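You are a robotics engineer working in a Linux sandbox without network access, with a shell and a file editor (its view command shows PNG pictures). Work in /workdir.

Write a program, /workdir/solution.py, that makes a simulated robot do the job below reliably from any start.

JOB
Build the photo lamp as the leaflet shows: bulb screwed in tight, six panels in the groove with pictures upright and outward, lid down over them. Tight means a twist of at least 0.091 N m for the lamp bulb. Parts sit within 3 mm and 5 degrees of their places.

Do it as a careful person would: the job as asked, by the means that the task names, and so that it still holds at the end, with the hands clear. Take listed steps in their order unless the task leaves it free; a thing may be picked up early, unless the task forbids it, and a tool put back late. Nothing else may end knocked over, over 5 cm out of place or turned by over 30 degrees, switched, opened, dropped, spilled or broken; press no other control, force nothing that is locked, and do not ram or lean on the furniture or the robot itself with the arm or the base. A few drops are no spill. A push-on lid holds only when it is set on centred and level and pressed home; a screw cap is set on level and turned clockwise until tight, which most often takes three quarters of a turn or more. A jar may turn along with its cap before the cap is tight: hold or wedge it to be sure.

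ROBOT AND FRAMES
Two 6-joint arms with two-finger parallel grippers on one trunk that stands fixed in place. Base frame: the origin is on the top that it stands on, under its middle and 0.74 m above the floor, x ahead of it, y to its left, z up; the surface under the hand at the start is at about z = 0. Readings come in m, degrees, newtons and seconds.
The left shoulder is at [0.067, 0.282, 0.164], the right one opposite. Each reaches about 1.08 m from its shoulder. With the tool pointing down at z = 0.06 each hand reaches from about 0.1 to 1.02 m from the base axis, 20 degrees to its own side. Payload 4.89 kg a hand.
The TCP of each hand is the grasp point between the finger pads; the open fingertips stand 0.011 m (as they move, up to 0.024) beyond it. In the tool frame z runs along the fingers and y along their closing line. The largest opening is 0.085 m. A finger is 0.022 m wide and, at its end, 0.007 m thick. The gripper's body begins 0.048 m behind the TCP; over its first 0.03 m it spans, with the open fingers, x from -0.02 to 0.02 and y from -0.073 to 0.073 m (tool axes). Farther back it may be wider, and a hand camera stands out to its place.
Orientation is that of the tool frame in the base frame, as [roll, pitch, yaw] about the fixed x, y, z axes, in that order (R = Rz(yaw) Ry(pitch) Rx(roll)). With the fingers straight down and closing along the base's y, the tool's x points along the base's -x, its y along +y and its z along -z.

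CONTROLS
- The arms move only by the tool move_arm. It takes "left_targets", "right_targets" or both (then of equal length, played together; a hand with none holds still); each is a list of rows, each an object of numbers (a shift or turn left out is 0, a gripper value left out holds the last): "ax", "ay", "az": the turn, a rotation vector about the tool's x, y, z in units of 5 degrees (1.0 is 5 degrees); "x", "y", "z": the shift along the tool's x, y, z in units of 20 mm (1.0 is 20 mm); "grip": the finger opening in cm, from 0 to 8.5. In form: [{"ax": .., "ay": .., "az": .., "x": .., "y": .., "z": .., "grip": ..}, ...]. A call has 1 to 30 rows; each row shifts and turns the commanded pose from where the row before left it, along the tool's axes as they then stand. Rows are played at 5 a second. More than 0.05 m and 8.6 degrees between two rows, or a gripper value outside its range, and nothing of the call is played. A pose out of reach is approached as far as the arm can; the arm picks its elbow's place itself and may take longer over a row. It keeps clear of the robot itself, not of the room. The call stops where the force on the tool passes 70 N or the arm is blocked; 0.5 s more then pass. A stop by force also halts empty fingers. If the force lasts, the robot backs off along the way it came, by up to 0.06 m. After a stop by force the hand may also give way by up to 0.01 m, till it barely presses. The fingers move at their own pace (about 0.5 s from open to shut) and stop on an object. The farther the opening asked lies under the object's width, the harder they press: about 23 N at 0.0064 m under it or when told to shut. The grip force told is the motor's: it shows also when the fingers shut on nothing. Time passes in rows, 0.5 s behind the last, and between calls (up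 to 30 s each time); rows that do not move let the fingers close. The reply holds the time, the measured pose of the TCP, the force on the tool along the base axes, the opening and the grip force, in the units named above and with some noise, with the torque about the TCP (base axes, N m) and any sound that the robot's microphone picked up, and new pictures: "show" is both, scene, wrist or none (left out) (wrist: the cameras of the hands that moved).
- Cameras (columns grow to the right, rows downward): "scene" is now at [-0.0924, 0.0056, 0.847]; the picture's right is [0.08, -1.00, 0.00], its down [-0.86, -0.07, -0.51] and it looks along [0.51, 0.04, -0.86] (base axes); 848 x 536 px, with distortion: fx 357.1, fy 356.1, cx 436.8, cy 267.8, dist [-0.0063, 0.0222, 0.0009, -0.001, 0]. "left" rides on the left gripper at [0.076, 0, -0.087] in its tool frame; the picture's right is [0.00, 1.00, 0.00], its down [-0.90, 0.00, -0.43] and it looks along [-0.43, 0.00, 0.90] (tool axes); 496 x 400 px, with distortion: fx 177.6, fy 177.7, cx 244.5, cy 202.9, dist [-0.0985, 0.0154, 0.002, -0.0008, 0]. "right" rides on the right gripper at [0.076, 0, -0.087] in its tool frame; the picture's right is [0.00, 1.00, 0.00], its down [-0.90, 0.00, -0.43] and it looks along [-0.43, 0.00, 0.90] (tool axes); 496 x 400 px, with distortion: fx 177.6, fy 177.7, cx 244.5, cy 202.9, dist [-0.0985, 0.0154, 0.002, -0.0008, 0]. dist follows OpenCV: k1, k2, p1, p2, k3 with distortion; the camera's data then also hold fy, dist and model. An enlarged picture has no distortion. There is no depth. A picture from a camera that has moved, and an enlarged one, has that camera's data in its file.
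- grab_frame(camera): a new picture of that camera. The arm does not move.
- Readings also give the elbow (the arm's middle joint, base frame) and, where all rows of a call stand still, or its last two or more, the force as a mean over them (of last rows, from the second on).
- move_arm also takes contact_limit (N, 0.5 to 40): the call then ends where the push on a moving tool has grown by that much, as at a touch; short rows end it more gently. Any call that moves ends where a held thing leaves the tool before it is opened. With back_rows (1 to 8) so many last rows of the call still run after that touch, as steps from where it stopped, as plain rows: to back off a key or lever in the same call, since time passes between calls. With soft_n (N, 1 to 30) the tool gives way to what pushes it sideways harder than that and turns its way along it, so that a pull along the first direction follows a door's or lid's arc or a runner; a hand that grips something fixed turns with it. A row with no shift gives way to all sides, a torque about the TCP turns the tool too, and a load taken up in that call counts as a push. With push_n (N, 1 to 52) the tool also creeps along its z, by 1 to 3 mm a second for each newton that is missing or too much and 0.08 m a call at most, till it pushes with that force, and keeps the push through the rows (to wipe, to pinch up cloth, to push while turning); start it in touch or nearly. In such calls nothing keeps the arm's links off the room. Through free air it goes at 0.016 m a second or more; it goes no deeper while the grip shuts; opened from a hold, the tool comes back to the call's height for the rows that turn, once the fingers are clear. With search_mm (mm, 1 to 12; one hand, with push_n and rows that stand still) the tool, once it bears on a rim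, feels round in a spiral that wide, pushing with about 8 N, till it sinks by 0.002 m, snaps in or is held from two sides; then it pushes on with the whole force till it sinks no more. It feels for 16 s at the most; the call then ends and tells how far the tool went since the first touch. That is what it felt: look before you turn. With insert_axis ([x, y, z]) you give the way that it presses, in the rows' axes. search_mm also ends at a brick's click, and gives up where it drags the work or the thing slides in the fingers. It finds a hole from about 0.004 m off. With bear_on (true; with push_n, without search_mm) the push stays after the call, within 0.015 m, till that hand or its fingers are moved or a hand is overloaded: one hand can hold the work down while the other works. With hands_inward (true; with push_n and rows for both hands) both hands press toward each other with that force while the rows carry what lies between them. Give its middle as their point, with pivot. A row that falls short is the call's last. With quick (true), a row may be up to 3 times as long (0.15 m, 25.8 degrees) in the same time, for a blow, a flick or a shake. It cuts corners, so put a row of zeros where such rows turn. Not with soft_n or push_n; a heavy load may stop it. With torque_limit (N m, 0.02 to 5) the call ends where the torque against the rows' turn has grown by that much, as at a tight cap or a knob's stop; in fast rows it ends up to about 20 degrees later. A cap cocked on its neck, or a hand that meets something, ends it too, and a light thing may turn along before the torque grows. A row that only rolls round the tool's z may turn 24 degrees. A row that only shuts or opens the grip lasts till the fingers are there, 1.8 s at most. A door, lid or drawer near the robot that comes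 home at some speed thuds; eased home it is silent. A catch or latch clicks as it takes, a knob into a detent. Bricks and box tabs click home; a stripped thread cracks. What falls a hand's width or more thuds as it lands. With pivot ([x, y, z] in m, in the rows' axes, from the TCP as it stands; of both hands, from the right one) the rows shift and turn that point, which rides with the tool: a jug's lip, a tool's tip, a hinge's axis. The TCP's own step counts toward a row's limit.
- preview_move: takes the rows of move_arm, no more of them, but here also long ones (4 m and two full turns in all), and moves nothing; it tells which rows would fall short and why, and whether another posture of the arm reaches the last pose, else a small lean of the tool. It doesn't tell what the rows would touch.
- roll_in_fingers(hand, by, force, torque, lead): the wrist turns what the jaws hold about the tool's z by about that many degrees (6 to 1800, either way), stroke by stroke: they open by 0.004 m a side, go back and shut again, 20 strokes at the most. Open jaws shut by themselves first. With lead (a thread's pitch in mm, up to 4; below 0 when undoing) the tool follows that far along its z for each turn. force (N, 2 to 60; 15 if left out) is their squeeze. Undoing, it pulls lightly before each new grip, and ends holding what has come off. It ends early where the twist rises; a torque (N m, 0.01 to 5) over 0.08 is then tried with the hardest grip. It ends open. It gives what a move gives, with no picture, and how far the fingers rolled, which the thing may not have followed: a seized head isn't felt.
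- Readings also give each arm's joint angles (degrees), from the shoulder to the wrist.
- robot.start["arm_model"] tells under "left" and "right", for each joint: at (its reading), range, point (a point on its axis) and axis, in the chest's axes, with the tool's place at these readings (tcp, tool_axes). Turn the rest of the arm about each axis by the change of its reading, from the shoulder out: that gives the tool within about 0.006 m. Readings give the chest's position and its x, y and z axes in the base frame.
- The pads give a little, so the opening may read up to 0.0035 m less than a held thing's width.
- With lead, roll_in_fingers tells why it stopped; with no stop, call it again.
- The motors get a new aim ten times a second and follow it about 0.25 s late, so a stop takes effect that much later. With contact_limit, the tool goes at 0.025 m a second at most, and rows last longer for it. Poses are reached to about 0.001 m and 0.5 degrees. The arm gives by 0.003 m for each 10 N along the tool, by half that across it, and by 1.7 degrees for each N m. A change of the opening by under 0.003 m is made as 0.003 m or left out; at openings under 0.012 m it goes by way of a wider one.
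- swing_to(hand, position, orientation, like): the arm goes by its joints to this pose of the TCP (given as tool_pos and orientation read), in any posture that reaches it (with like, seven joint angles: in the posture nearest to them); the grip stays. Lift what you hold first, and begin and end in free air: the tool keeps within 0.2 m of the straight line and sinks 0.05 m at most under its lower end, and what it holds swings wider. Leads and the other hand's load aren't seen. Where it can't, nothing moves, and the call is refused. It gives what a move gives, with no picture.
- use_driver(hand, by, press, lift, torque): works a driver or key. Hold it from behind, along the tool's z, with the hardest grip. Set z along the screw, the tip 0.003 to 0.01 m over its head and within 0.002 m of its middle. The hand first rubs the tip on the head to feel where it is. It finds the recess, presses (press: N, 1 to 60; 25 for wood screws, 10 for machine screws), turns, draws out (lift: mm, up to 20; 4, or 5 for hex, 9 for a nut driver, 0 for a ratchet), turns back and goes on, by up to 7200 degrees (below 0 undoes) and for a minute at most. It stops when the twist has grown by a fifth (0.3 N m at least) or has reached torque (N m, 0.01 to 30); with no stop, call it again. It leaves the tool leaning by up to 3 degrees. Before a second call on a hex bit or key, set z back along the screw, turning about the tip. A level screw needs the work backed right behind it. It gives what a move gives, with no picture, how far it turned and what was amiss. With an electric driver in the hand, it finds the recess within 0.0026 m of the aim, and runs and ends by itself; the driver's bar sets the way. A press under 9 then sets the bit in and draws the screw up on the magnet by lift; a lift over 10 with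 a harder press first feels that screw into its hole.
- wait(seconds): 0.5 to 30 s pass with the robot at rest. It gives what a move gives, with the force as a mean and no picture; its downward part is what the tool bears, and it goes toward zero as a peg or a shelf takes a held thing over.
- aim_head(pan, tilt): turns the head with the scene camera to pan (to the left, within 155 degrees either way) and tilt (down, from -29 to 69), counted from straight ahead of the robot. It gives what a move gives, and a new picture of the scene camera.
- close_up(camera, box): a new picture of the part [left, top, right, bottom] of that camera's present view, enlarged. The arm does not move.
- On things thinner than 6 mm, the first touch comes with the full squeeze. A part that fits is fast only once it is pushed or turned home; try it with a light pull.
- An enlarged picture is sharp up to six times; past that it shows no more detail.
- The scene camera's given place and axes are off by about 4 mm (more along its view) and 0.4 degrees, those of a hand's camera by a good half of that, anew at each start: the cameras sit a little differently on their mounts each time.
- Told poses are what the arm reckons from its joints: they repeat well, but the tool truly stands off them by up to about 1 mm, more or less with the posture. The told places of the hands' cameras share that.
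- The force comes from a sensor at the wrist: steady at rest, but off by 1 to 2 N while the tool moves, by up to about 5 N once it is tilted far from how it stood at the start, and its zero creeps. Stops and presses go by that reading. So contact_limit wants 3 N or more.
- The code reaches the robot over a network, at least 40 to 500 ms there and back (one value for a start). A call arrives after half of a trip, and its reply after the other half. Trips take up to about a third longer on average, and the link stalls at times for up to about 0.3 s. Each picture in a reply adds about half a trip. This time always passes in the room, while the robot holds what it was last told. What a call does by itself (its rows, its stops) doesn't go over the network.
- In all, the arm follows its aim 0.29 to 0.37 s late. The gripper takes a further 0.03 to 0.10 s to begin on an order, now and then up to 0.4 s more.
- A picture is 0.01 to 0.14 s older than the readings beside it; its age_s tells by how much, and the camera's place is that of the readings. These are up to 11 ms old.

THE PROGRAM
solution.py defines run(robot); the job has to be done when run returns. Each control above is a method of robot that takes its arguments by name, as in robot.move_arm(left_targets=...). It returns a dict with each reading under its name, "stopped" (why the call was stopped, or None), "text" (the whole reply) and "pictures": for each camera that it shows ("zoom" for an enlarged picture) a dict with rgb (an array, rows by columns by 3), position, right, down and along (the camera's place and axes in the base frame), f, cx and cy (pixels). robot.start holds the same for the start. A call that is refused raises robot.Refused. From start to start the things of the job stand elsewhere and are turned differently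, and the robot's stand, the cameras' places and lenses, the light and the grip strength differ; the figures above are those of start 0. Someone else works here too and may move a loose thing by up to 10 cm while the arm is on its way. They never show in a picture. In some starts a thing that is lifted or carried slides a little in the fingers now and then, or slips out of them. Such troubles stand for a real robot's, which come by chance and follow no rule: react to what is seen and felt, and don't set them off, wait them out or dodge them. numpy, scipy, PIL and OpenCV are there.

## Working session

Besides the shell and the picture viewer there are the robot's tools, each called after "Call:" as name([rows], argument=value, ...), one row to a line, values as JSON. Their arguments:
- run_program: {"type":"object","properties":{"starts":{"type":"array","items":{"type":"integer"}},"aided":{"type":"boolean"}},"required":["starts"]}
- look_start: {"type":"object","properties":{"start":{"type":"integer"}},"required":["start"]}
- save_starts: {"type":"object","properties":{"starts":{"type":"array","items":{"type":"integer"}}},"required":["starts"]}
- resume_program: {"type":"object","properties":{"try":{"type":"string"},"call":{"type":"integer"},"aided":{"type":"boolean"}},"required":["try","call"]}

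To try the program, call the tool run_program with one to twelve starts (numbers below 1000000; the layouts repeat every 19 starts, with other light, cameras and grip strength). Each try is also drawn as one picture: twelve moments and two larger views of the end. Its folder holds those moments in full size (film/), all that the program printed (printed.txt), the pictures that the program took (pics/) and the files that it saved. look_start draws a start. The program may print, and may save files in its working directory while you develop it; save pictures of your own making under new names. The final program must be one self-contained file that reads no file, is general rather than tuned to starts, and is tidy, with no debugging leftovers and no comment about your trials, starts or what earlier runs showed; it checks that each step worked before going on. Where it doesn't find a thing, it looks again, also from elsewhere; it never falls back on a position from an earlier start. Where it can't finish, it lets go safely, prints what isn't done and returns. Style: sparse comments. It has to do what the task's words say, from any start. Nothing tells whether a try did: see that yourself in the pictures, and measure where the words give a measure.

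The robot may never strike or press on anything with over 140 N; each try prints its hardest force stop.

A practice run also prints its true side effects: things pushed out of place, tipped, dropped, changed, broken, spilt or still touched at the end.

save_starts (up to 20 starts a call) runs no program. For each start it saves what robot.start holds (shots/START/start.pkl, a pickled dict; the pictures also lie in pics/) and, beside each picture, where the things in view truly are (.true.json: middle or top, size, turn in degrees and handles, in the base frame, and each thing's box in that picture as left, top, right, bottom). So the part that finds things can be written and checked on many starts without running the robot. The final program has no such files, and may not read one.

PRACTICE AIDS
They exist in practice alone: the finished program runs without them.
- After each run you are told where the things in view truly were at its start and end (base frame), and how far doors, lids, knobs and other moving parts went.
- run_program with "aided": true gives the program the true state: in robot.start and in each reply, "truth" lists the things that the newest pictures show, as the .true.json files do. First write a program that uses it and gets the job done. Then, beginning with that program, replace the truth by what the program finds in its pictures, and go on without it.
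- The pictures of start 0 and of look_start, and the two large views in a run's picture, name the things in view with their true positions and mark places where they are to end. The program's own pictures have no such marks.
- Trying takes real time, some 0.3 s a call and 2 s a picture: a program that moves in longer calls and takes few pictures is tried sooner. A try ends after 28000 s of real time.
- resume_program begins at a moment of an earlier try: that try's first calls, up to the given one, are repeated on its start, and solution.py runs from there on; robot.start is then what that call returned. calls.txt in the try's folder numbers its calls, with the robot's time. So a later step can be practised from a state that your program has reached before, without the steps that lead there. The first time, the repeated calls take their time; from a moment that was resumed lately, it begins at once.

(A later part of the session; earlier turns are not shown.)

```bash
cd /workdir; cat src/40_bench.py src/60_panels.py
```

```text
# ---------------------------------------------------------------- the bench

MAST = beads([0, 0, 0], [0, 0, 0.8], 0.045)
PANEL_BALLS = np.vstack([beads([-0.0275, 0, z], [0.0275, 0, z], 0.004) for z in (0.004, 0.03, 0.06, 0.088)])
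BULB_BALLS = beads(0.01 * Z, DOME * Z, BULB_R)
LID_BALLS = np.vstack([np.c_[outline(hexagon(r, 0.006), 5)[:, :3], np.full(30, 0.008)] for r in (0.03, 0.06)]
                      + [[0, 0, 0.022, 0.014]])
BASE_BALLS = np.c_[outline(hexagon(0.055, 0.012), 5)[:, :3], np.full(30, 0.012)]
LOOKOUTS = [(0.33, -0.2), (0.33, 0.1), (0.3, -0.38), (0.42, -0.05), (0.25, -0.05)]
HIGH = 0.38
WAYPOINTS = grid([0.2, 0.3, 0.4], steps(0.5, 0.125), [0.18, 0.25, HIGH])


class Bench:
    """Keeps track of the things on the bench and moves the arms among them."""

    def __init__(self, robot):
        readings = dict(robot.start)
        self.left, self.right = (Arm(robot, name, readings) for name in ("left", "right"))
        self.base = self.board = self.lid = self.bulb = self.leaflet = self.switch = None
        self.waiting = list(range(len(HOLDERS)))
        self.filled, self.loose, self.failed = [], [], []
        self.turned = self.mishap = None
        self.picture_known = True
        self.tight = self.closed = False

    def other(self, arm):
        return self.right if arm is self.left else self.left

    def carrier(self):
        return next((arm for arm in (self.left, self.right) if arm.load), None)

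    def standing(self):
        waiting = [holder(self.board, k) for k in self.waiting] if self.board is not None else []
        return waiting + [groove(self.base, face) for face in self.filled]

    def panels(self):
        return self.standing() + [T for T, _ in self.loose]

    def bulb_pose(self):
        return self.bulb if self.turned is None else self.base @ pose(BULB_HOME * Z)

    def obstacles(self, arm, beside=None):
        """Balls that fill all the arm must keep off; the other hand is at `beside`, else where it is now."""
        other = self.other(arm)
        beside = other.aim if beside is None else beside
        parts = [MAST, other.body(beside), carried(beside, self.fingers(other))]
        things = [(self.base, BASE_BALLS), (self.lid, LID_BALLS), (self.bulb_pose(), BULB_BALLS)]
        parts += [carried(T, balls) for T, balls in things + [(T, PANEL_BALLS) for T in self.panels()] if T is not None]
        if self.leaflet is not None:
            points = leaflet_points(self.leaflet, 0.025)
            parts.append(np.c_[points, np.full(len(points), 0.012)])
        return np.vstack(parts)

    @staticmethod
    def fingers(arm):
        balls = {"panel": PANEL_BALLS, "bulb": BULB_BALLS, "lid": LID_BALLS}
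        return FINGERS if arm.load is None else np.vstack([FINGERS, carried(arm.held, balls[arm.load])])

    @staticmethod
    def berth(arm):
        return downward([0.5, 0.29 * arm.side, 0.44], -60 * arm.side)

    def fits(self, arm, poses, margin=0.004, extra=np.zeros((0, 4))):
        """Whether the arm can stand at all these poses while the other one is parked."""
        obstacles = self.obstacles(arm, self.berth(self.other(arm)))
        return all(arm.reaches(T, 2) and arm.room(T, obstacles, extra).min() > margin for T in poses)

    def stand(self, arm, place, offset, swing=0):
        """An upright tool pose at this offset (tool axes) from a place, turned by about `swing` from the present one."""
        wish = heading(-arm.aim[:3, 0]) + swing
        for yaw in sorted(range(-180, 180, 15), key=lambda yaw: abs(wrap(yaw - wish))):
            T = downward(place, yaw) @ pose(offset)
            if self.fits(arm, [T], 0.01):
                return T
        raise Blocked(f"the {arm.name} arm can't get over {place.round(3)}")

    def travel(self, arm, goal, grip=None):
        """Goes straight to the goal where that is clear, else over the top or by a detour."""
        arm.rebase()
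        obstacles, extra, start = self.obstacles(arm), self.fingers(arm), arm.aim
        need = np.minimum(np.minimum(arm.room(start, obstacles, extra), arm.room(goal, obstacles, extra)) - 0.003, 0.015)

        def raised(T, z):
            return shifted(T, max(z - T[2, 3], 0) * Z)

        def ways():
            yield []
            for z in (0.16, 0.22, 0.3, HIGH):
                yield [raised(start, z), raised(goal, z)]
            for place in WAYPOINTS[cdist(WAYPOINTS, [start[:3, 3], goal[:3, 3]]).sum(1).argsort()]:
                for via in (pose(place, goal[:3, :3]), pose(place, start[:3, :3]), downward(place, 0)):
                    for first, last in product((place[2], 0), repeat=2):
                        yield [raised(start, first), via, raised(goal, last)]

        for stops in ways():
            if all(arm.reaches(T) and np.all(arm.room(T, obstacles, extra) > need) for T in stops):
                poses = arm.way([start, *stops, goal])
                if poses and all(np.all(arm.room(T, obstacles, extra) > need) for T in poses):
                    return arm.play(poses, grip)
        raise Blocked(f"the {arm.name} arm has no clear way to {goal[:3, 3].round(3)}")

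    def park(self, arm):
        if gap(arm.aim, self.berth(arm))[0] > 0.01:
            self.travel(arm, self.berth(arm))

    def go(self, arm, goal, grip=None):
        self.park(self.other(arm))
        self.travel(arm, goal, grip)

    def plan_meeting(self, giver, grasps):
        """The giver's pose and the taker's grasp for passing a thing on, both hands slanting down towards each other."""
        taker = self.other(giver)
        for G in grasps:
            D = giver.held @ G
            if distances(HAND, carried(D, HAND)).min() < 0:
                continue
            down, across = unit(D[:3, 2] + Z + 1e-6 * X), unit(D[:3, 2] - Z)
            R = np.c_[-Z, -taker.side * Y, -taker.side * X] @ np.c_[down, across, np.cross(down, across)].T
            for place, swing in product(grid([0.30, 0.25, 0.35], [-0.05, -0.12, 0.05], [0.18, 0.22, 0.27]), (0, 20, -20)):
                T = pose(place, turn(swing * Z) @ R)
                if (self.fits(giver, [T, backed(T, 0.06)], 0.012, self.fingers(giver))
                        and self.fits(taker, [T @ D, backed(T @ D, 0.07)], 0.012)):
                    return T, G
        raise Blocked(f"there is no room to pass the {giver.load} to the other hand")

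    def meet(self, giver, grasps):
        """Brings the empty hand up to what the giver holds; tells for which of the grasps."""
        T, G = self.plan_meeting(giver, grasps)
        self.go(giver, T)
        self.travel(self.other(giver), backed(T @ giver.held @ G, 0.06), 0.085)
        return G

    def look(self, arm, points=None, *, past=()):
        """A picture that knows what the tall things and the hand's load hide, but for those named in `past`."""
        view = arm.look(points)
        if "load" not in past and arm.load is not None:
            view.own.append({"panel": panel_hull, "bulb": bulb_hull, "lid": lid_hull}[arm.load](arm.thing))
        return self.screen(view, past)

    def screen(self, view, past=()):
        view.hidden = []
        if "panels" not in past:
            view.hidden += [panel_hull(T, 0.005, 0.021) for T in self.standing()] + [panel_hull(T, 0.002) for T, _ in self.loose]
        if "bulb" not in past and self.bulb_pose() is not None:
            view.hidden.append(bulb_hull(self.bulb_pose()))
        return view

    def overviews(self, arm):
        """Whole pictures of the bench, from one place after another."""
        for x, y in LOOKOUTS:
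            spot = downward([x, y, 0.35], 0)
            if self.fits(arm, [spot]):
                self.go(arm, spot)
                yield self.look(arm, past=("panels", "bulb"))

    def mask(self, view, but=None):
        """Hides the known things in a picture, so that the others stand out."""
        hulls = {"base": (self.base, base_hull), "board": (self.board, board_hull), "lid": (self.lid, lid_hull),
                 "leaflet": (self.leaflet, leaflet_points)}
        view.hidden += [hull(T) for name, (T, hull) in hulls.items() if T is not None and name != but]
        return view

    def survey(self):
        for arm in (self.left, self.right):
            arm.move(shifted(arm.aim, (HIGH - arm.aim[2, 3]) * Z), step=0.04)
        finders = {"leaflet": find_leaflet, "base": find_base, "board": find_board, "lid": find_lid}
        for view in self.overviews(self.right):
            for name, find in finders.items():
                if getattr(self, name) is None:
                    setattr(self, name, find(self.mask(view)))
            missing = [name for name in finders if getattr(self, name) is None]
            if not missing:
                return
        raise Trouble("can't find the " + " or the ".join(missing))

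    def search(self, arm, name, find):
        for view in self.overviews(arm):
            found = find(self.mask(view, name))
            if found is not None:
                return found
        raise Trouble(f"can't find the {name}")

    def accept_base(self, view, B, **how):
        """Takes over the base's pose if the picture shows it near B."""
        before = self.base
        self.base = same_way(B, before, 60)
        B, fit = fit_base(self.screen(view), self.base, self.filled, **how)
        print("base", (B - before)[:2, 3] * 1000, heading(B[:3, 0]), fit.share, fit.count)
        found = fit.share > 0.55 and fit.count > 20
        self.base = B if found else before
        return found

    def see_base(self, arm, view=None):
        """Measures the base from where the hand is; tells whether it could do so without moving."""
        view = view or self.look(arm, base_hull(self.base))
        if self.accept_base(view, self.base, slack=(0.0007, 0.0007, 0.7), reaches=(3, 2)):
            return True
        edges = base_outline(self.base, view.eye, self.filled)[0]
        if self.accept_base(view, nearest_match(self.screen(view), self.base, edges, brightness)):
            return True
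        for view in self.overviews(arm):
            for B in base_guesses(self.mask(view, "base")):
                if self.accept_base(view, B):
                    return False
        raise Trouble("can't find the base")

    def see_board(self, arm):
        """Measures the panel board from where the hand is; tells whether it was where it had been."""
        D, fit = track_board(self.look(arm, board_hull(self.board)), self.board)
        print("board", D[:2, 3], heading(D[:3, 0]), fit.share, fit.count)
        if fit.share > 0.45 and fit.count > 20:
            self.board = D
            return True
        self.board = self.search(arm, "board", find_board)
        return False

    def calibrate(self, arm):
        """Looks at the base from four sides to learn how the camera sits and how it renders white, and where the switch is."""
        for _ in range(4):
            if arm.calibrated:
                return
            views, bases = [], []
            ahead = -arm.side * arm.solve(downward(self.base[:3, 3] + 0.15 * Z, 0))[0][0]
            for yaw, z in ((-135, 0.17), (-45, 0.135), (45, 0.17), (135, 0.135)):
                spots = [downward(self.base[:3, 3] + z * Z, ahead + yaw) @ pose([0.02, 0, -up]) for up in (0, 0.04, 0.08)]
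                spot = next((T for T in spots if self.fits(arm, [T], 0.012)), None)
                if spot is None:
                    continue
                self.go(arm, spot, 0.085)
                view = self.look(arm, base_hull(self.base))
                fits = (fit_plate(view, same_way(B, self.base, 60)) for B in base_guesses(view, (self.base[:3, 3], 0.11)))
                B = next((B for B in fits if B is not None), None)
                if B is None:
                    self.base = same_way(self.search(arm, "base", find_base), self.base, 60)
                    break
                self.base = flat(*B[:2, 3], heading(B[:3, 0]))
                views.append(view)
                bases.append(B)
            if len(views) >= 3:
                mount, base, miss = calibrate(views, bases)
                print("calibrated", arm.name, mount, base[:3, 3], heading(base[:3, 0]), miss)
                if miss < 0.8:
                    plate = apply(base, circle(0.035, PLATE_Z, 40)[:, :3])
                    arm.mount, self.base = mount, base
                    arm.white = np.median(np.vstack([view.colours(plate) for view in views]), axis=0)
                    self.switch = switch_face(views, base)
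        if not arm.calibrated:
            raise Trouble(f"can't calibrate the {arm.name} camera on the base")


# ---------------------------------------------------------------- the panels

# Tool poses in a panel's axes, the upright ones first.
PANEL_GRASPS = [downward(0.064 * Z, yaw) @ pose(R=turn(tilt * Y)) for tilt in (0, -12, -22, -30, 12, 22) for yaw in (0, 180)]
PANEL_OPENING = 0.025
DEPTH = PLATE_Z - GROOVE_Z
OVER = 0.12
SLIDE_PER_OFFSET = 4.0


def clears(bench, arm, T, margin):
    return bench.fits(arm, [shifted(T, z * Z) for z in (0, 0.06, OVER)], margin)


def plan_panel(bench, face):
    """An arm, a holder and a grasp that suit both the holder and the groove."""
    def hindered(k):
        grasp = holder(bench.board, k) @ PANEL_GRASPS[0]
        return bench.failed.count(k) + any(finger_room(grasp, skin_of(T), 0.0, PANEL_OPENING) < 0.002 for T, _ in bench.loose)

    order = sorted(bench.waiting, key=lambda k: (HOLDERS[k][0], -HOLDERS[k][1]))
    for holders in ([k for k in order if not hindered(k)], order):
        for margin, arm, G in product((0.012, 0.004), (bench.left, bench.right), PANEL_GRASPS):
            if clears(bench, arm, groove(bench.base, face) @ G, margin):
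                for k in holders:
                    if clears(bench, arm, holder(bench.board, k) @ G, margin):
                        return arm, k, G
    raise Trouble("no panel can be brought to the groove")


def hover_over_board(bench, arm, place, grip=None):
    """Goes to a pose in the board's axes and measures the board from there."""
    for _ in range(5):
        bench.go(arm, bench.board @ place, grip)
        if bench.see_board(arm) and gap(arm.aim, bench.board @ place)[0] < 0.005:
            return
    raise Trouble("the panel board does not stay in place")


def pick_panel(bench, arm, k, G):
    """Lifts a panel out of its holder and measures it against the bare board; tells whether it sits as it was gripped."""
    hover_over_board(bench, arm, shifted(holder(np.eye(4), k) @ G, 0.068 * Z), PANEL_OPENING)
    T = holder(bench.board, k)
    arm.settle(shifted(T @ G, 0.06 * Z))
    touched = arm.feel(T @ G)
    if not touched or k in bench.failed:
        bench.waiting.remove(k)
    if touched:
        bench.failed.append(k)
        raise Trouble("something is in the way of the fingers at the panel")
    arm.close_on("panel", T, PANEL[1])
    arm.held = inv(G) @ pose((T @ G - arm.tool)[2, 3] * Z)
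    out, up = shifted(arm.aim, 0.02 * Z), shifted(arm.aim, (OVER + 0.003) * Z)
    arm.play(route(arm.aim, out, step=0.005) + route(out, up, step=0.02))
    arm.move(shifted(up, -0.027 * np.sign(HOLDERS[k][0] + 0.001) * bench.board[:3, 0]), step=0.015)
    view = look_at_foot(bench, arm)
    arm.held = inv(arm.tool) @ panel_sideways(view, arm.thing)
    if centre_foot(arm, view, 0.0012):
        return True
    arm.held = pose(np.clip(SLIDE_PER_OFFSET * panel_foot(view, arm.thing), 0, 0.04) * Z) @ arm.held
    return False


def look_at_foot(bench, arm):
    return bench.look(arm, apply(arm.thing, corners([-0.045, -0.01, 0], [0.045, 0.01, 0.05])), past=("load", "panels"))


def centre_foot(arm, view, limit):
    """Corrects the held panel along its width, if its foot shows within this limit of its place."""
    off = panel_foot(view, arm.thing)
    print("held panel", off * 1000)
    if abs(off) < limit:
        arm.held = arm.held @ pose(np.sign(apply(inv(arm.thing), view.eye)[0]) * off * X)
    return abs(off) < limit


def regrip_panel(bench, arm, face):
    """Stands the panel on the base's rim between loosened fingers, which squares it, and grips it afresh."""
    def depth():
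        return (arm.tool[2, 3] - PLATE_Z) - PANEL_GRASPS[0][2, 3]

    rim = groove(bench.base, face) @ pose([0, 0.005, DEPTH])
    arm.move(shifted(arm.aim, 0.02 * Z))
    arm.settle(shifted(rim, (arm.thing - rim)[2, 3] * Z) @ inv(arm.held))
    touched = arm.feel(shifted(rim, 0.006 * Z) @ inv(arm.held), 4.0, 0.003) or arm.feel(shifted(arm.tool, -(depth() + 0.008) * Z), 4.0, 0.002)
    print("stands", depth() * 1000, (inv(rim) @ arm.thing)[:3, 3] * 1000)
    if not touched or depth() > 0.05:
        raise Trouble("the panel does not find the base's rim")
    T = shifted(arm.thing, (rim - arm.thing)[2, 3] / arm.tool[2, 2] * arm.tool[:3, 2])
    arm.let_go(0.01)
    arm.feel(backed(arm.tool, depth() / arm.tool[2, 2]), 4.0, 0.002)
    arm.close_on("panel", T, PANEL[1])
    arm.move(shifted(arm.aim, 0.008 * Z))
    centre_foot(arm, look_at_foot(bench, arm), 0.008)


def insert_panel(bench, arm, face):
    """Lowers the panel into the groove, feeling round for it if need be; tells whether it reached the floor."""
    def tool_for(height):
        return groove(bench.base, face) @ pose(height * Z) @ inv(arm.held)

    def foot():
        return (inv(groove(bench.base, face)) @ arm.thing)[:3, 3]

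    touched = any(arm.feel(tool_for(DEPTH + height), 4.0, step) for height, step in ((0.007, 0.004), (0.004, 0.002), (0.0015, 0.002)))
    print("foot", foot() * 1000)
    if not touched and not arm.feel(shifted(arm.tool, -(foot()[2] + 0.004) * Z), 4.0, 0.001):
        raise Trouble("the groove is not where it was")
    print("foot after", foot() * 1000)
    if 0.008 < foot()[2] < DEPTH + 0.005:
        arm.search()
        print("foot searched", foot() * 1000)
    return foot()[2] < 0.006


def seat_panel(bench, arm, face, sure):
    """Sets the held panel into the groove; unless its place in the fingers is sure, it is gripped afresh first."""
    def over():
        return groove(bench.base, face) @ pose(OVER * Z) @ inv(arm.held)

    for _ in range(5):
        bench.go(arm, over())
        view = bench.look(arm, np.vstack([base_hull(bench.base), panel_hull(arm.thing)[:4]]))
        if bench.see_base(arm, view) and gap(arm.aim, over())[0] < 0.004:
            break
    arm.settle(shifted(over(), -0.008 * Z))
    if not (sure and panel_foot(view, arm.thing) < 0.0015 and insert_panel(bench, arm, face)):
        print("REGRIP")
        regrip_panel(bench, arm, face)
        arm.settle(shifted(over(), (DEPTH + 0.008 - OVER) * Z))
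        if not insert_panel(bench, arm, face):
            raise Trouble("a panel does not enter the groove")
    arm.let_go(0.016)
    bench.filled.append(face)
    arm.move(shifted(arm.aim, 0.07 * Z), step=0.01)
```

```bash
cd /workdir; cat src/63_loose.py src/66_leans.py src/80_run.py src/90_dev.py
```

```text
# ---------------------------------------------------------------- panels that have come loose

def side_grasp(face, along, tilt, flip):
    """Tool pose across a panel's width, coming from one of its faces."""
    return pinch(along * Z, np.c_[-flip * face * Z, flip * X, -face * Y], tilt, SIDE_DEPTH, PANEL[0])


SIDE_DEPTH = 0.008
SIDE_GRASPS = [side_grasp(face, along, tilt, flip) for tilt in (0, 15, -15, 30, -30, 45, -45)
               for along in (0.045, 0.032, 0.058, 0.018, 0.072, 0.008, 0.082) for face in (1, -1) for flip in (face, -face)]
FOOT_GRASPS = [pose(PANEL[2] * Z, turn(180 * Y)) @ G for G in PANEL_GRASPS]


def span(G):
    """How wide a panel is between the fingers of this grasp."""
    return PANEL[np.abs(G[:2, 1]).argmax()]


def look_round(bench, place, offset, spread):
    """Pictures of a place on the bench from up to three sides."""
    arms = (bench.left, bench.right)
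    arm = next((arm for arm in arms if bench.fits(arm, [downward(place + 0.3 * Z, 0)])), arms[int(place[1] < 0)])
    views = []
    for swing in (0, 120, 120):
        with suppress(Blocked):
            bench.go(arm, bench.stand(arm, place, offset, swing), 0.085)
            views.append(bench.look(arm, place + corners([-spread, -spread, 0], [spread, spread, 0.07])))
            views[-1].hidden.append(leaflet_points(bench.leaflet))
    return views


def spot_panel(bench, views, place):
    """Finds a loose panel in these pictures and measures it from nearby; tells whether there was one."""
    cover, T = search_panel(views, place, 0.17)
    print("search", place, len(views), cover, middle_of(T))
    if cover < 0.08:
        return False
    for view in views:
        view.hidden.append(panel_hull(T, 0.004))
    place = middle_of(T) * [1, 1, 0]
    views = look_round(bench, place, [0.04, 0, -0.19], 0.064)
    if len(views) > 1:
        cover, T = search_panel(views, place, 0.024)
        T, fit = fit_panel(views, T)
        print("LOOSE", cover, middle_of(T), T[:3, 1], T[:3, 2], fit.share, fit.count)
        if cover > 0.1 and fit.share > 0.5 and fit.count > 35:
            T = shifted(T, -min(skin_of(T)[:, 2].min(), 0) * Z)
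            righting = read_panel(views, T)
            bench.loose.append((T, False) if righting is None else (T @ righting, True))
    return True


def locate_loose(bench):
    """Looks for the panels that are in no holder and no groove, first where things went wrong."""
    places = [middle_of(T) for T, _ in bench.loose] + [bench.mishap, bench.board[:3, 3], bench.base[:3, 3], *LOOKOUTS]
    bench.loose = []
    for place in (np.array([x, y, 0.0]) for x, y, *_ in places):
        views = look_round(bench, place, [0, 0, -0.3], 0.2)
        for _ in range(3):
            if len(views) < 2 or not spot_panel(bench, views, place):
                break
            if len(bench.panels()) == 6:
                return


def surroundings(bench, panel):
    """Points on the tops of the things that the fingers may meet beside this panel."""
    board = [grid(steps(0.075, 0.003), steps(0.098, 0.003), [BOARD_Z])]
    board += [grid(steps(0.009, 0.003), steps(0.036, 0.003), [HOLDER_Z]) + h for h in HOLDERS]
    base = [outline(hexagon(r, PLATE_Z), 30)[:, :3] for r in np.arange(RIM, 0.01, -0.003)]
    base += [circle(BULB_R, z, 20)[:, :3] for z in np.arange(PLATE_Z, BULB_HOME + BULB_LENGTH, 0.004)]
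    parts = [apply(bench.board, np.vstack(board)), apply(bench.base, np.vstack(base)), leaflet_points(bench.leaflet, 0.008),
             grid(steps(0.12, 0.004), steps(0.12, 0.004), [0.0]) + middle_of(panel) * [1, 1, 0]]
    parts += [skin_of(T) for T in bench.panels() if T is not panel]
    if bench.lid is not None:
        parts.append(apply(bench.lid, LID_EDGES[:, :3]))
    points = np.vstack(parts)
    return points[np.linalg.norm(points - middle_of(panel), axis=1) < 0.15]


def seating_grasps(bench, arm, face):
    return [G for G in PANEL_GRASPS if clears(bench, arm, groove(bench.base, face) @ G, 0.006)]


def loose_grasps(T):
    """Tool poses with their spans. Side grasps also come as for the panel rolled level about its lower long edge."""
    grasps = [(T @ G, span(G)) for G in PANEL_GRASPS + SIDE_GRASPS + FOOT_GRASPS]
    roll, edge = wrap(heading(T[2, 1::-1] * [1, -1]), 180), pose(-np.sign(T[2, 0]) * PANEL[0] / 2 * X)
    if 3 < abs(roll) < 30:
        grasps += [(T @ edge @ flat(0, 0, roll) @ inv(edge) @ G, PANEL[0]) for G in SIDE_GRASPS]
    return [(grasp, width) for grasp, width in grasps if grasp[2, 2] < -0.7]


def plan_loose(bench, T, points, seaters):
    """An arm, a grasp and its span, or None. A hand that takes the panel by its sides passes it to one of the seaters."""
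    for margin, (grasp, width) in product((0.0015, -0.001), loose_grasps(T)):
        by_sides = width == PANEL[0]
        if finger_room(backed(grasp, SIDE_DEPTH * by_sides), points, width, width + SPARE) > margin:
            for arm in map(bench.other, seaters) if by_sides else seaters:
                if bench.fits(arm, [grasp, backed(grasp, 0.06), shifted(grasp, 0.06 * Z), shifted(grasp, 0.135 * Z)]):
                    return arm, grasp, width
    return None


def pick_loose(bench, T, arm, grasp, width):
    """The fingers go down till they touch what the panel lies on, and rise by as much as they lengthen in shutting."""
    bench.go(arm, shifted(backed(grasp, 0.06), 0.03 * Z), width + SPARE)
    arm.settle(backed(grasp, 0.06))
    arm.refused.append(grasp)
    if arm.feel(backed(grasp, 0.015), 4.0):
        raise Trouble("something is in the way of the fingers at the panel")
    if arm.feel(backed(grasp, -0.002), 4.0, 0.0015):
        arm.move(backed(arm.aim, fingertip(width) - fingertip(width + SPARE)))
    print("loose grasp", (inv(grasp) @ arm.tool)[:3, 3] * 1000, arm.read("wrist_force"))
    arm.close_on("panel", T, width)
    arm.refused.pop()
    arm.held = shifted(arm.held, -middle_of(arm.held)[1] * Y)
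    bench.loose = [item for item in bench.loose if item[0] is not T]
    out = shifted(arm.aim, 0.025 * Z)
    arm.play(route(arm.aim, out, step=0.004) + route(out, shifted(out, 0.11 * Z), step=0.015))


def drag_loose(bench, T, seaters):
    """Sets the shut fingers on a panel that can't be gripped and draws it towards open space; tells whether it could."""
    points, skin = surroundings(bench, T), skin_of(T)
    tops = points[points[:, 2] > 0.003]

    def openness(way):
        return sum(np.minimum(cdist(skin[::7, :2] + share * way[:2], tops[:, :2]).min(1, initial=1), 0.02).mean() for share in (0.3, 1))

    ways = sorted((0.045 * turn(yaw * Z) @ X for yaw in range(0, 360, 20)), key=openness, reverse=True)[:6]
    ways.sort(key=lambda way: plan_loose(bench, shifted(T, way), points, seaters) is None)
    spot = middle_of(T) + PANEL[1] / 2 * Z if abs(T[2, 1]) > 0.75 else skin[skin[:, 2] > skin[:, 2].max() - 0.004].mean(0)
    for way, tilt, arm, yaw in product(ways, (0, 15, -15, 30, -30), (bench.left, bench.right), range(0, 360, 30)):
        first = pinch(spot, downward(spot, yaw)[:3, :3], tilt, 0.0, 0.0)
        path = [shifted(first, share * way + height * Z) for share, height in ((0, 0.08), (0, 0), (0.5, 0), (1, 0), (1, 0.08))]
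        if all(finger_room(P, points, 0.0, 0.0) > 0.002 for P in path) and bench.fits(arm, path):
            print("DRAG", arm.name, way, tilt, yaw)
            bench.go(arm, path[0], 0.0)
            if arm.feel(shifted(first, 0.008 * Z), 4.0) or not arm.feel(shifted(first, -0.006 * Z), 4.0, 0.0015):
                raise Trouble("the loose panel is not where it was")
            arm.move(shifted(arm.aim, -0.0015 * Z))
            arm.feel(shifted(arm.tool, way), 10.0, 0.003)
            arm.move(shifted(arm.aim, 0.08 * Z))
            return True
    return False


def fetch_loose(bench, face):
    """Picks up a loose panel if it can. One that is hemmed in waits for the board to be empty, unless it is on the base."""
    seaters = [arm for arm in (bench.left, bench.right) if seating_grasps(bench, arm, face)]
    for _ in range(4):
        locate_loose(bench)
        for T, known in bench.loose:
            plan = plan_loose(bench, T, surroundings(bench, T), seaters)
            if plan:
                print("PLAN", plan[0].name, plan[2], (inv(T) @ plan[1])[:3, 3], plan[1][:3, 2], known)
                bench.picture_known = known
                return pick_loose(bench, T, *plan)
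        urgent = [T for T, _ in bench.loose
                  if not bench.waiting or cdist(skin_of(T), [bench.base[:3, 3] + (PLATE_Z + 0.01) * Z]).min() < RIM]
        if not any(drag_loose(bench, T, seaters) for T in urgent):
            return


def see_held_panel(bench, arm, watchers):
    views = [bench.look(watcher, np.vstack([panel_hull(T, 0.008) for T in arm.slides()]), past=("load", "panels", "bulb"))
             for watcher in watchers]
    T, fit = max((fit_panel(views, T, (8, 4, 2)) for T in arm.slides()), key=lambda result: result[1].count)
    print("held loose", (inv(arm.thing) @ T)[:3, 3] * 1000, turn_of((inv(arm.thing) @ T)[:3, :3]), fit.share, fit.count)
    if fit.share > 0.45:
        arm.held = inv(arm.tool) @ T
    return views


def read_held_panel(bench, arm):
    """Shows the faces to the other hand's camera till it is clear where the picture and its top are."""
    shows = [backed(side_grasp(face, 0.045, tilt, flip), 0.03) for tilt in (40, 15) for flip in (1, -1) for face in (1, -1)]
    for G in sorted(shows, key=lambda G: (arm.held @ G)[2, 2] > 0.1):
        with suppress(Blocked):
            bench.meet(arm, [G])
            righting = read_panel(see_held_panel(bench, arm, [bench.other(arm)]), arm.thing)
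            if righting is not None:
                arm.held, bench.picture_known = arm.held @ righting, True
                return
    raise Trouble("can't make out the panel's picture")


def pass_panel(bench, giver, face):
    """From its sides the other hand takes the panel by the top, or else by the foot; from an end by the sides."""
    taker = bench.other(giver)
    grasps = seating_grasps(bench, taker, face) + FOOT_GRASPS[:2] if giver.thickness == PANEL[0] else SIDE_GRASPS[:4]
    G = bench.meet(giver, grasps)
    print("PASS", taker.name, G[:3, 3], G[:3, 2])
    see_held_panel(bench, giver, (giver, taker))
    taker.take_from(giver, G, span(G))
    return taker


def fit_a_panel(bench):
    """The three sides opposite the switch come first."""
    face = next(face for face in (bench.switch + np.array([3, 2, 4, 1, 5, 0])) % 6 if face not in bench.filled)
    if bench.carrier() is None and len(bench.filled) + len(bench.waiting) < 6:
        fetch_loose(bench, face)
    arm = bench.carrier()
    if arm is None:
        arm, k, G = plan_panel(bench, face)
        print("PANEL", face, arm.name, k, turn_of(G[:3, :3]))
        bench.picture_known = True
        return seat_panel(bench, arm, face, pick_panel(bench, arm, k, G))
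    if not bench.picture_known:
        read_held_panel(bench, arm)
    for _ in range(5):
        if arm.thickness == PANEL[1] and arm.held[2, 2] < 0 and clears(bench, arm, groove(bench.base, face) @ inv(arm.held), 0.002):
            return seat_panel(bench, arm, face, False)
        arm = pass_panel(bench, arm, face)
    raise Trouble("can't get hold of the panel by its top")


# ---------------------------------------------------------------- panels that lean

def see_leans(bench, arm, swing=0):
    """Looks down into the lamp: how far the top of each panel lies outward of its place."""
    for _ in range(3):
        bench.go(arm, bench.stand(arm, bench.base[:3, 3], [-0.072, 0, -0.16], swing), PANEL_OPENING)
        view = bench.look(arm, base_hull(bench.base, 0.11))
        before = bench.base
        if bench.see_base(arm, view) and gap(before, bench.base)[0] < 0.006:
            view.hidden = []
            leans, clearness = np.array([panel_lean(view, groove(bench.base, face)) for face in range(6)]).T
            print("LEANS", arm.name, leans * 1000, clearness.round(1), bench.base[:2, 3])
            return leans
    raise Trouble("can't see into the lamp")


def right_panel(bench, arm, face, lean, past):
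    """A panel tips over till a wall of the groove holds it. Tipped fully one way, its foot lies at the other wall;
    nudged from there just past upright, it rests on that wall."""
    def tool_for(y, z=0.041):
        return groove(bench.base, face) @ pose([0, y, z]) @ G

    G = next((G for G in PANEL_GRASPS if bench.fits(arm, [groove(bench.base, face) @ pose(z * Z) @ G for z in (0.041, 0.071)], 0.008)), None)
    if G is None:
        return
    bench.go(arm, tool_for(0, 0.071), PANEL_OPENING)
    arm.settle(tool_for(0, 0.055))
    side, play = np.sign(lean), (arm.width - PANEL[1]) / 2
    if not arm.feel(tool_for(0)):
        if abs(lean) < 0.004:
            arm.settle(tool_for(side * play))
            arm.settle(tool_for(side * (play + 0.0043)), 0.001)
        arm.settle(tool_for(-side * (play - 0.002)), 0.002)
        arm.settle(tool_for(-side * (play + past)), 0.0007)
        print("nudged", face, lean * 1000, ((inv(groove(bench.base, face)) @ arm.tool)[1, 3] + side * play) * 1000)
        arm.move(shifted(arm.aim, side * 0.003 * groove(bench.base, face)[:3, 1]), step=0.0003)
    arm.play(route(arm.aim, tool_for(0)) + route(tool_for(0), tool_for(0, 0.071)))


def right_the_panels(bench, arm):
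    """Gives the leans that are left. A last look from the opposite side evens out the camera's errors."""
    leans = see_leans(bench, arm)
    for past, allowed in ((0.0008, 0.0016), (0.0012, 0.0018), (0.0016, 0.002), (0.001, 0.0022), (0.0018, 0.0024)):
        if np.abs(leans).max() < allowed:
            break
        for face in np.argsort(leans):
            if abs(leans[face]) >= allowed:
                right_panel(bench, arm, face, leans[face], past)
        leans = see_leans(bench, arm)
    first = bench.base
    leans = (leans + see_leans(bench, arm, 180)) / 2
    bench.base = shifted(bench.base, (first - bench.base)[:3, 3] / 2)
    return leans


# ---------------------------------------------------------------- the job

def get_ready(bench):
    bench.survey()
    for arm in (bench.right, bench.left):
        bench.calibrate(arm)


def next_step(bench):
    """The first step of the leaflet that is still open, and what it is about."""
    if not bench.left.calibrated:
        return get_ready, "finding the parts"
    if not bench.tight:
        return fit_the_bulb, "the bulb"
    if len(bench.filled) < 6:
        return fit_a_panel, f"panel {len(bench.filled) + 1} of 6"
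    return fit_the_lid, "the lid"


def draw_back(bench):
    """Takes low hands up and away from whatever went wrong."""
    for arm in (bench.left, bench.right):
        with suppress(Trouble):
            arm.rebase()
            if arm.load is None and arm.width < 0.035:
                arm.grip(arm.width + 0.013)
            if arm.aim[2, 3] < 0.19:
                arm.move(shifted(arm.aim, 0.06 * Z) if arm.load else backed(arm.aim, 0.06), step=0.012)
            elif arm.load is None and arm.aim[2, 2] > -0.9:
                arm.move(backed(arm.aim, 0.06), step=0.012)


def set_down(bench, arm):
    """Lowers what the hand holds onto a clear part of the bench and lets go."""
    obstacles = bench.obstacles(arm, bench.berth(bench.other(arm)))
    spots = grid(np.arange(0.15, 0.46, 0.03), steps(0.45, 0.03), [0.0], [0.0])
    for spot in spots[np.argsort(-np.minimum(distances(obstacles, spots), 0.15), kind="stable")]:
        T = downward(spot[:3] + 0.16 * Z, heading(-arm.aim[:3, 0]))
        if bench.fits(arm, [T, shifted(T, -0.12 * Z)]):
            bench.go(arm, T)
            arm.feel(shifted(T, -0.135 * Z), 4.0)
            arm.let_go(min(arm.width + 0.013, 0.085))
            return arm.move(backed(arm.aim, 0.08))


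def run(robot):
    bench = Bench(robot)
    setbacks = Counter()
    while not bench.closed:
        step, name = next_step(bench)
        try:
            step(bench)
        except Trouble as trouble:
            print(f"Trouble with {name}: {trouble}")
            bench.mishap = min(bench.left.aim[:3, 3], bench.right.aim[:3, 3], key=lambda place: place[2])
            draw_back(bench)
            setbacks[name] += 1
            if setbacks[name] == 8:
                print(f"Not done: {name}, and all that follows it in the leaflet.")
                break
    for arm in sorted((bench.left, bench.right), key=lambda arm: arm.aim[2, 3]):
        with suppress(Trouble):
            if arm.load:
                set_down(bench, arm)
            bench.park(arm)
    if bench.closed:
        print("The lamp is built.")

import pickle, builtins, os, traceback
LOG=[];CALLS=[0];NOW={}
def print(*a):
    with open('out.txt','a') as f: builtins.print(*a,file=f)
np.set_printoptions(precision=4,suppress=True,linewidth=200,legacy='1.25')
def show(arm,tag=''):
    L=arm.readings;h=arm.name
    extra=[l[:150] for l in L['text'].split('\n') if l and not l.startswith(('left_','right_','time','chest','head pan','stops so','truth','left joints allow','right joints allow','stopped'))]
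    print('  #%d'%CALLS[0],tag,h[0],'t',L['time'],L[h+'_tool_pos'],'err',np.round((arm.tool-arm.aim)[:3,3]*1000,1),np.round(turn_of(arm.tool[:3,:3]@arm.aim[:3,:3].T),1),'F',L[h+'_wrist_force'],'T',L[h+'_ft_torque'][2],'w',L[h+'_grip_width'],L[h+'_gripper_force'],(L['stopped'] or '')[:150],extra or '')
_follow,_look,_grip=Arm.follow,Bench.look,Arm.grip
def follow(self,*a,**k):
    try: return _follow(self,*a,**k)
    finally: show(self,'go')
def grip(self,*a,**k):
    r=_grip(self,*a,**k);show(self,'grip');return r
def look(self,arm,*a,**k):
    v=_look(self,arm,*a,**k)
    d=dict(v.__dict__);d['rgb']=v.rgb.astype(np.uint8);d['hand']=arm.name;d['mount']=arm.mount.copy();d['width']=arm.width;d['held']=arm.held if arm.load else None;d['tool']=arm.tool
    d['state']={k:(list(x) if isinstance(x,list) else x) for k,x in self.__dict__.items() if k not in('left','right')}
    print('  look',len(LOG),arm.name);LOG.append(1)
    with open('views.pkl','ab') as f: pickle.dump(d,f)
    return v
Arm.follow,Bench.look,Arm.grip=follow,look,grip
class Counted:
    def __init__(s,r): s.r=r;s.start=r.start;s.Refused=r.Refused
    def __getattr__(s,n):
        f=getattr(s.r,n)
        def g(*a,**k):
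            CALLS[0]+=1;return f(*a,**k)
        return g
def checkpoint(bench,tag=''):
    d={k:v for k,v in bench.__dict__.items() if k not in('left','right')}
    arms={a.name:{k:v for k,v in a.__dict__.items() if k not in('robot','readings')} for a in (bench.left,bench.right)}
    pickle.dump((d,arms,CALLS[0]),open(f'state{CALLS[0]}.pkl','wb'));print('CHECKPOINT',CALLS[0],tag)
def restore(robot,blob):
    import base64,zlib
    d,arms,n=pickle.loads(zlib.decompress(base64.b64decode(blob)));CALLS[0]=n
    b=Bench.__new__(Bench);b.__dict__.update(d);readings=dict(robot.start)
    for n,x in arms.items():
        a=Arm.__new__(Arm);a.__dict__.update(x);a.robot=robot;a.readings=readings;setattr(b,n,a)
    return b
```

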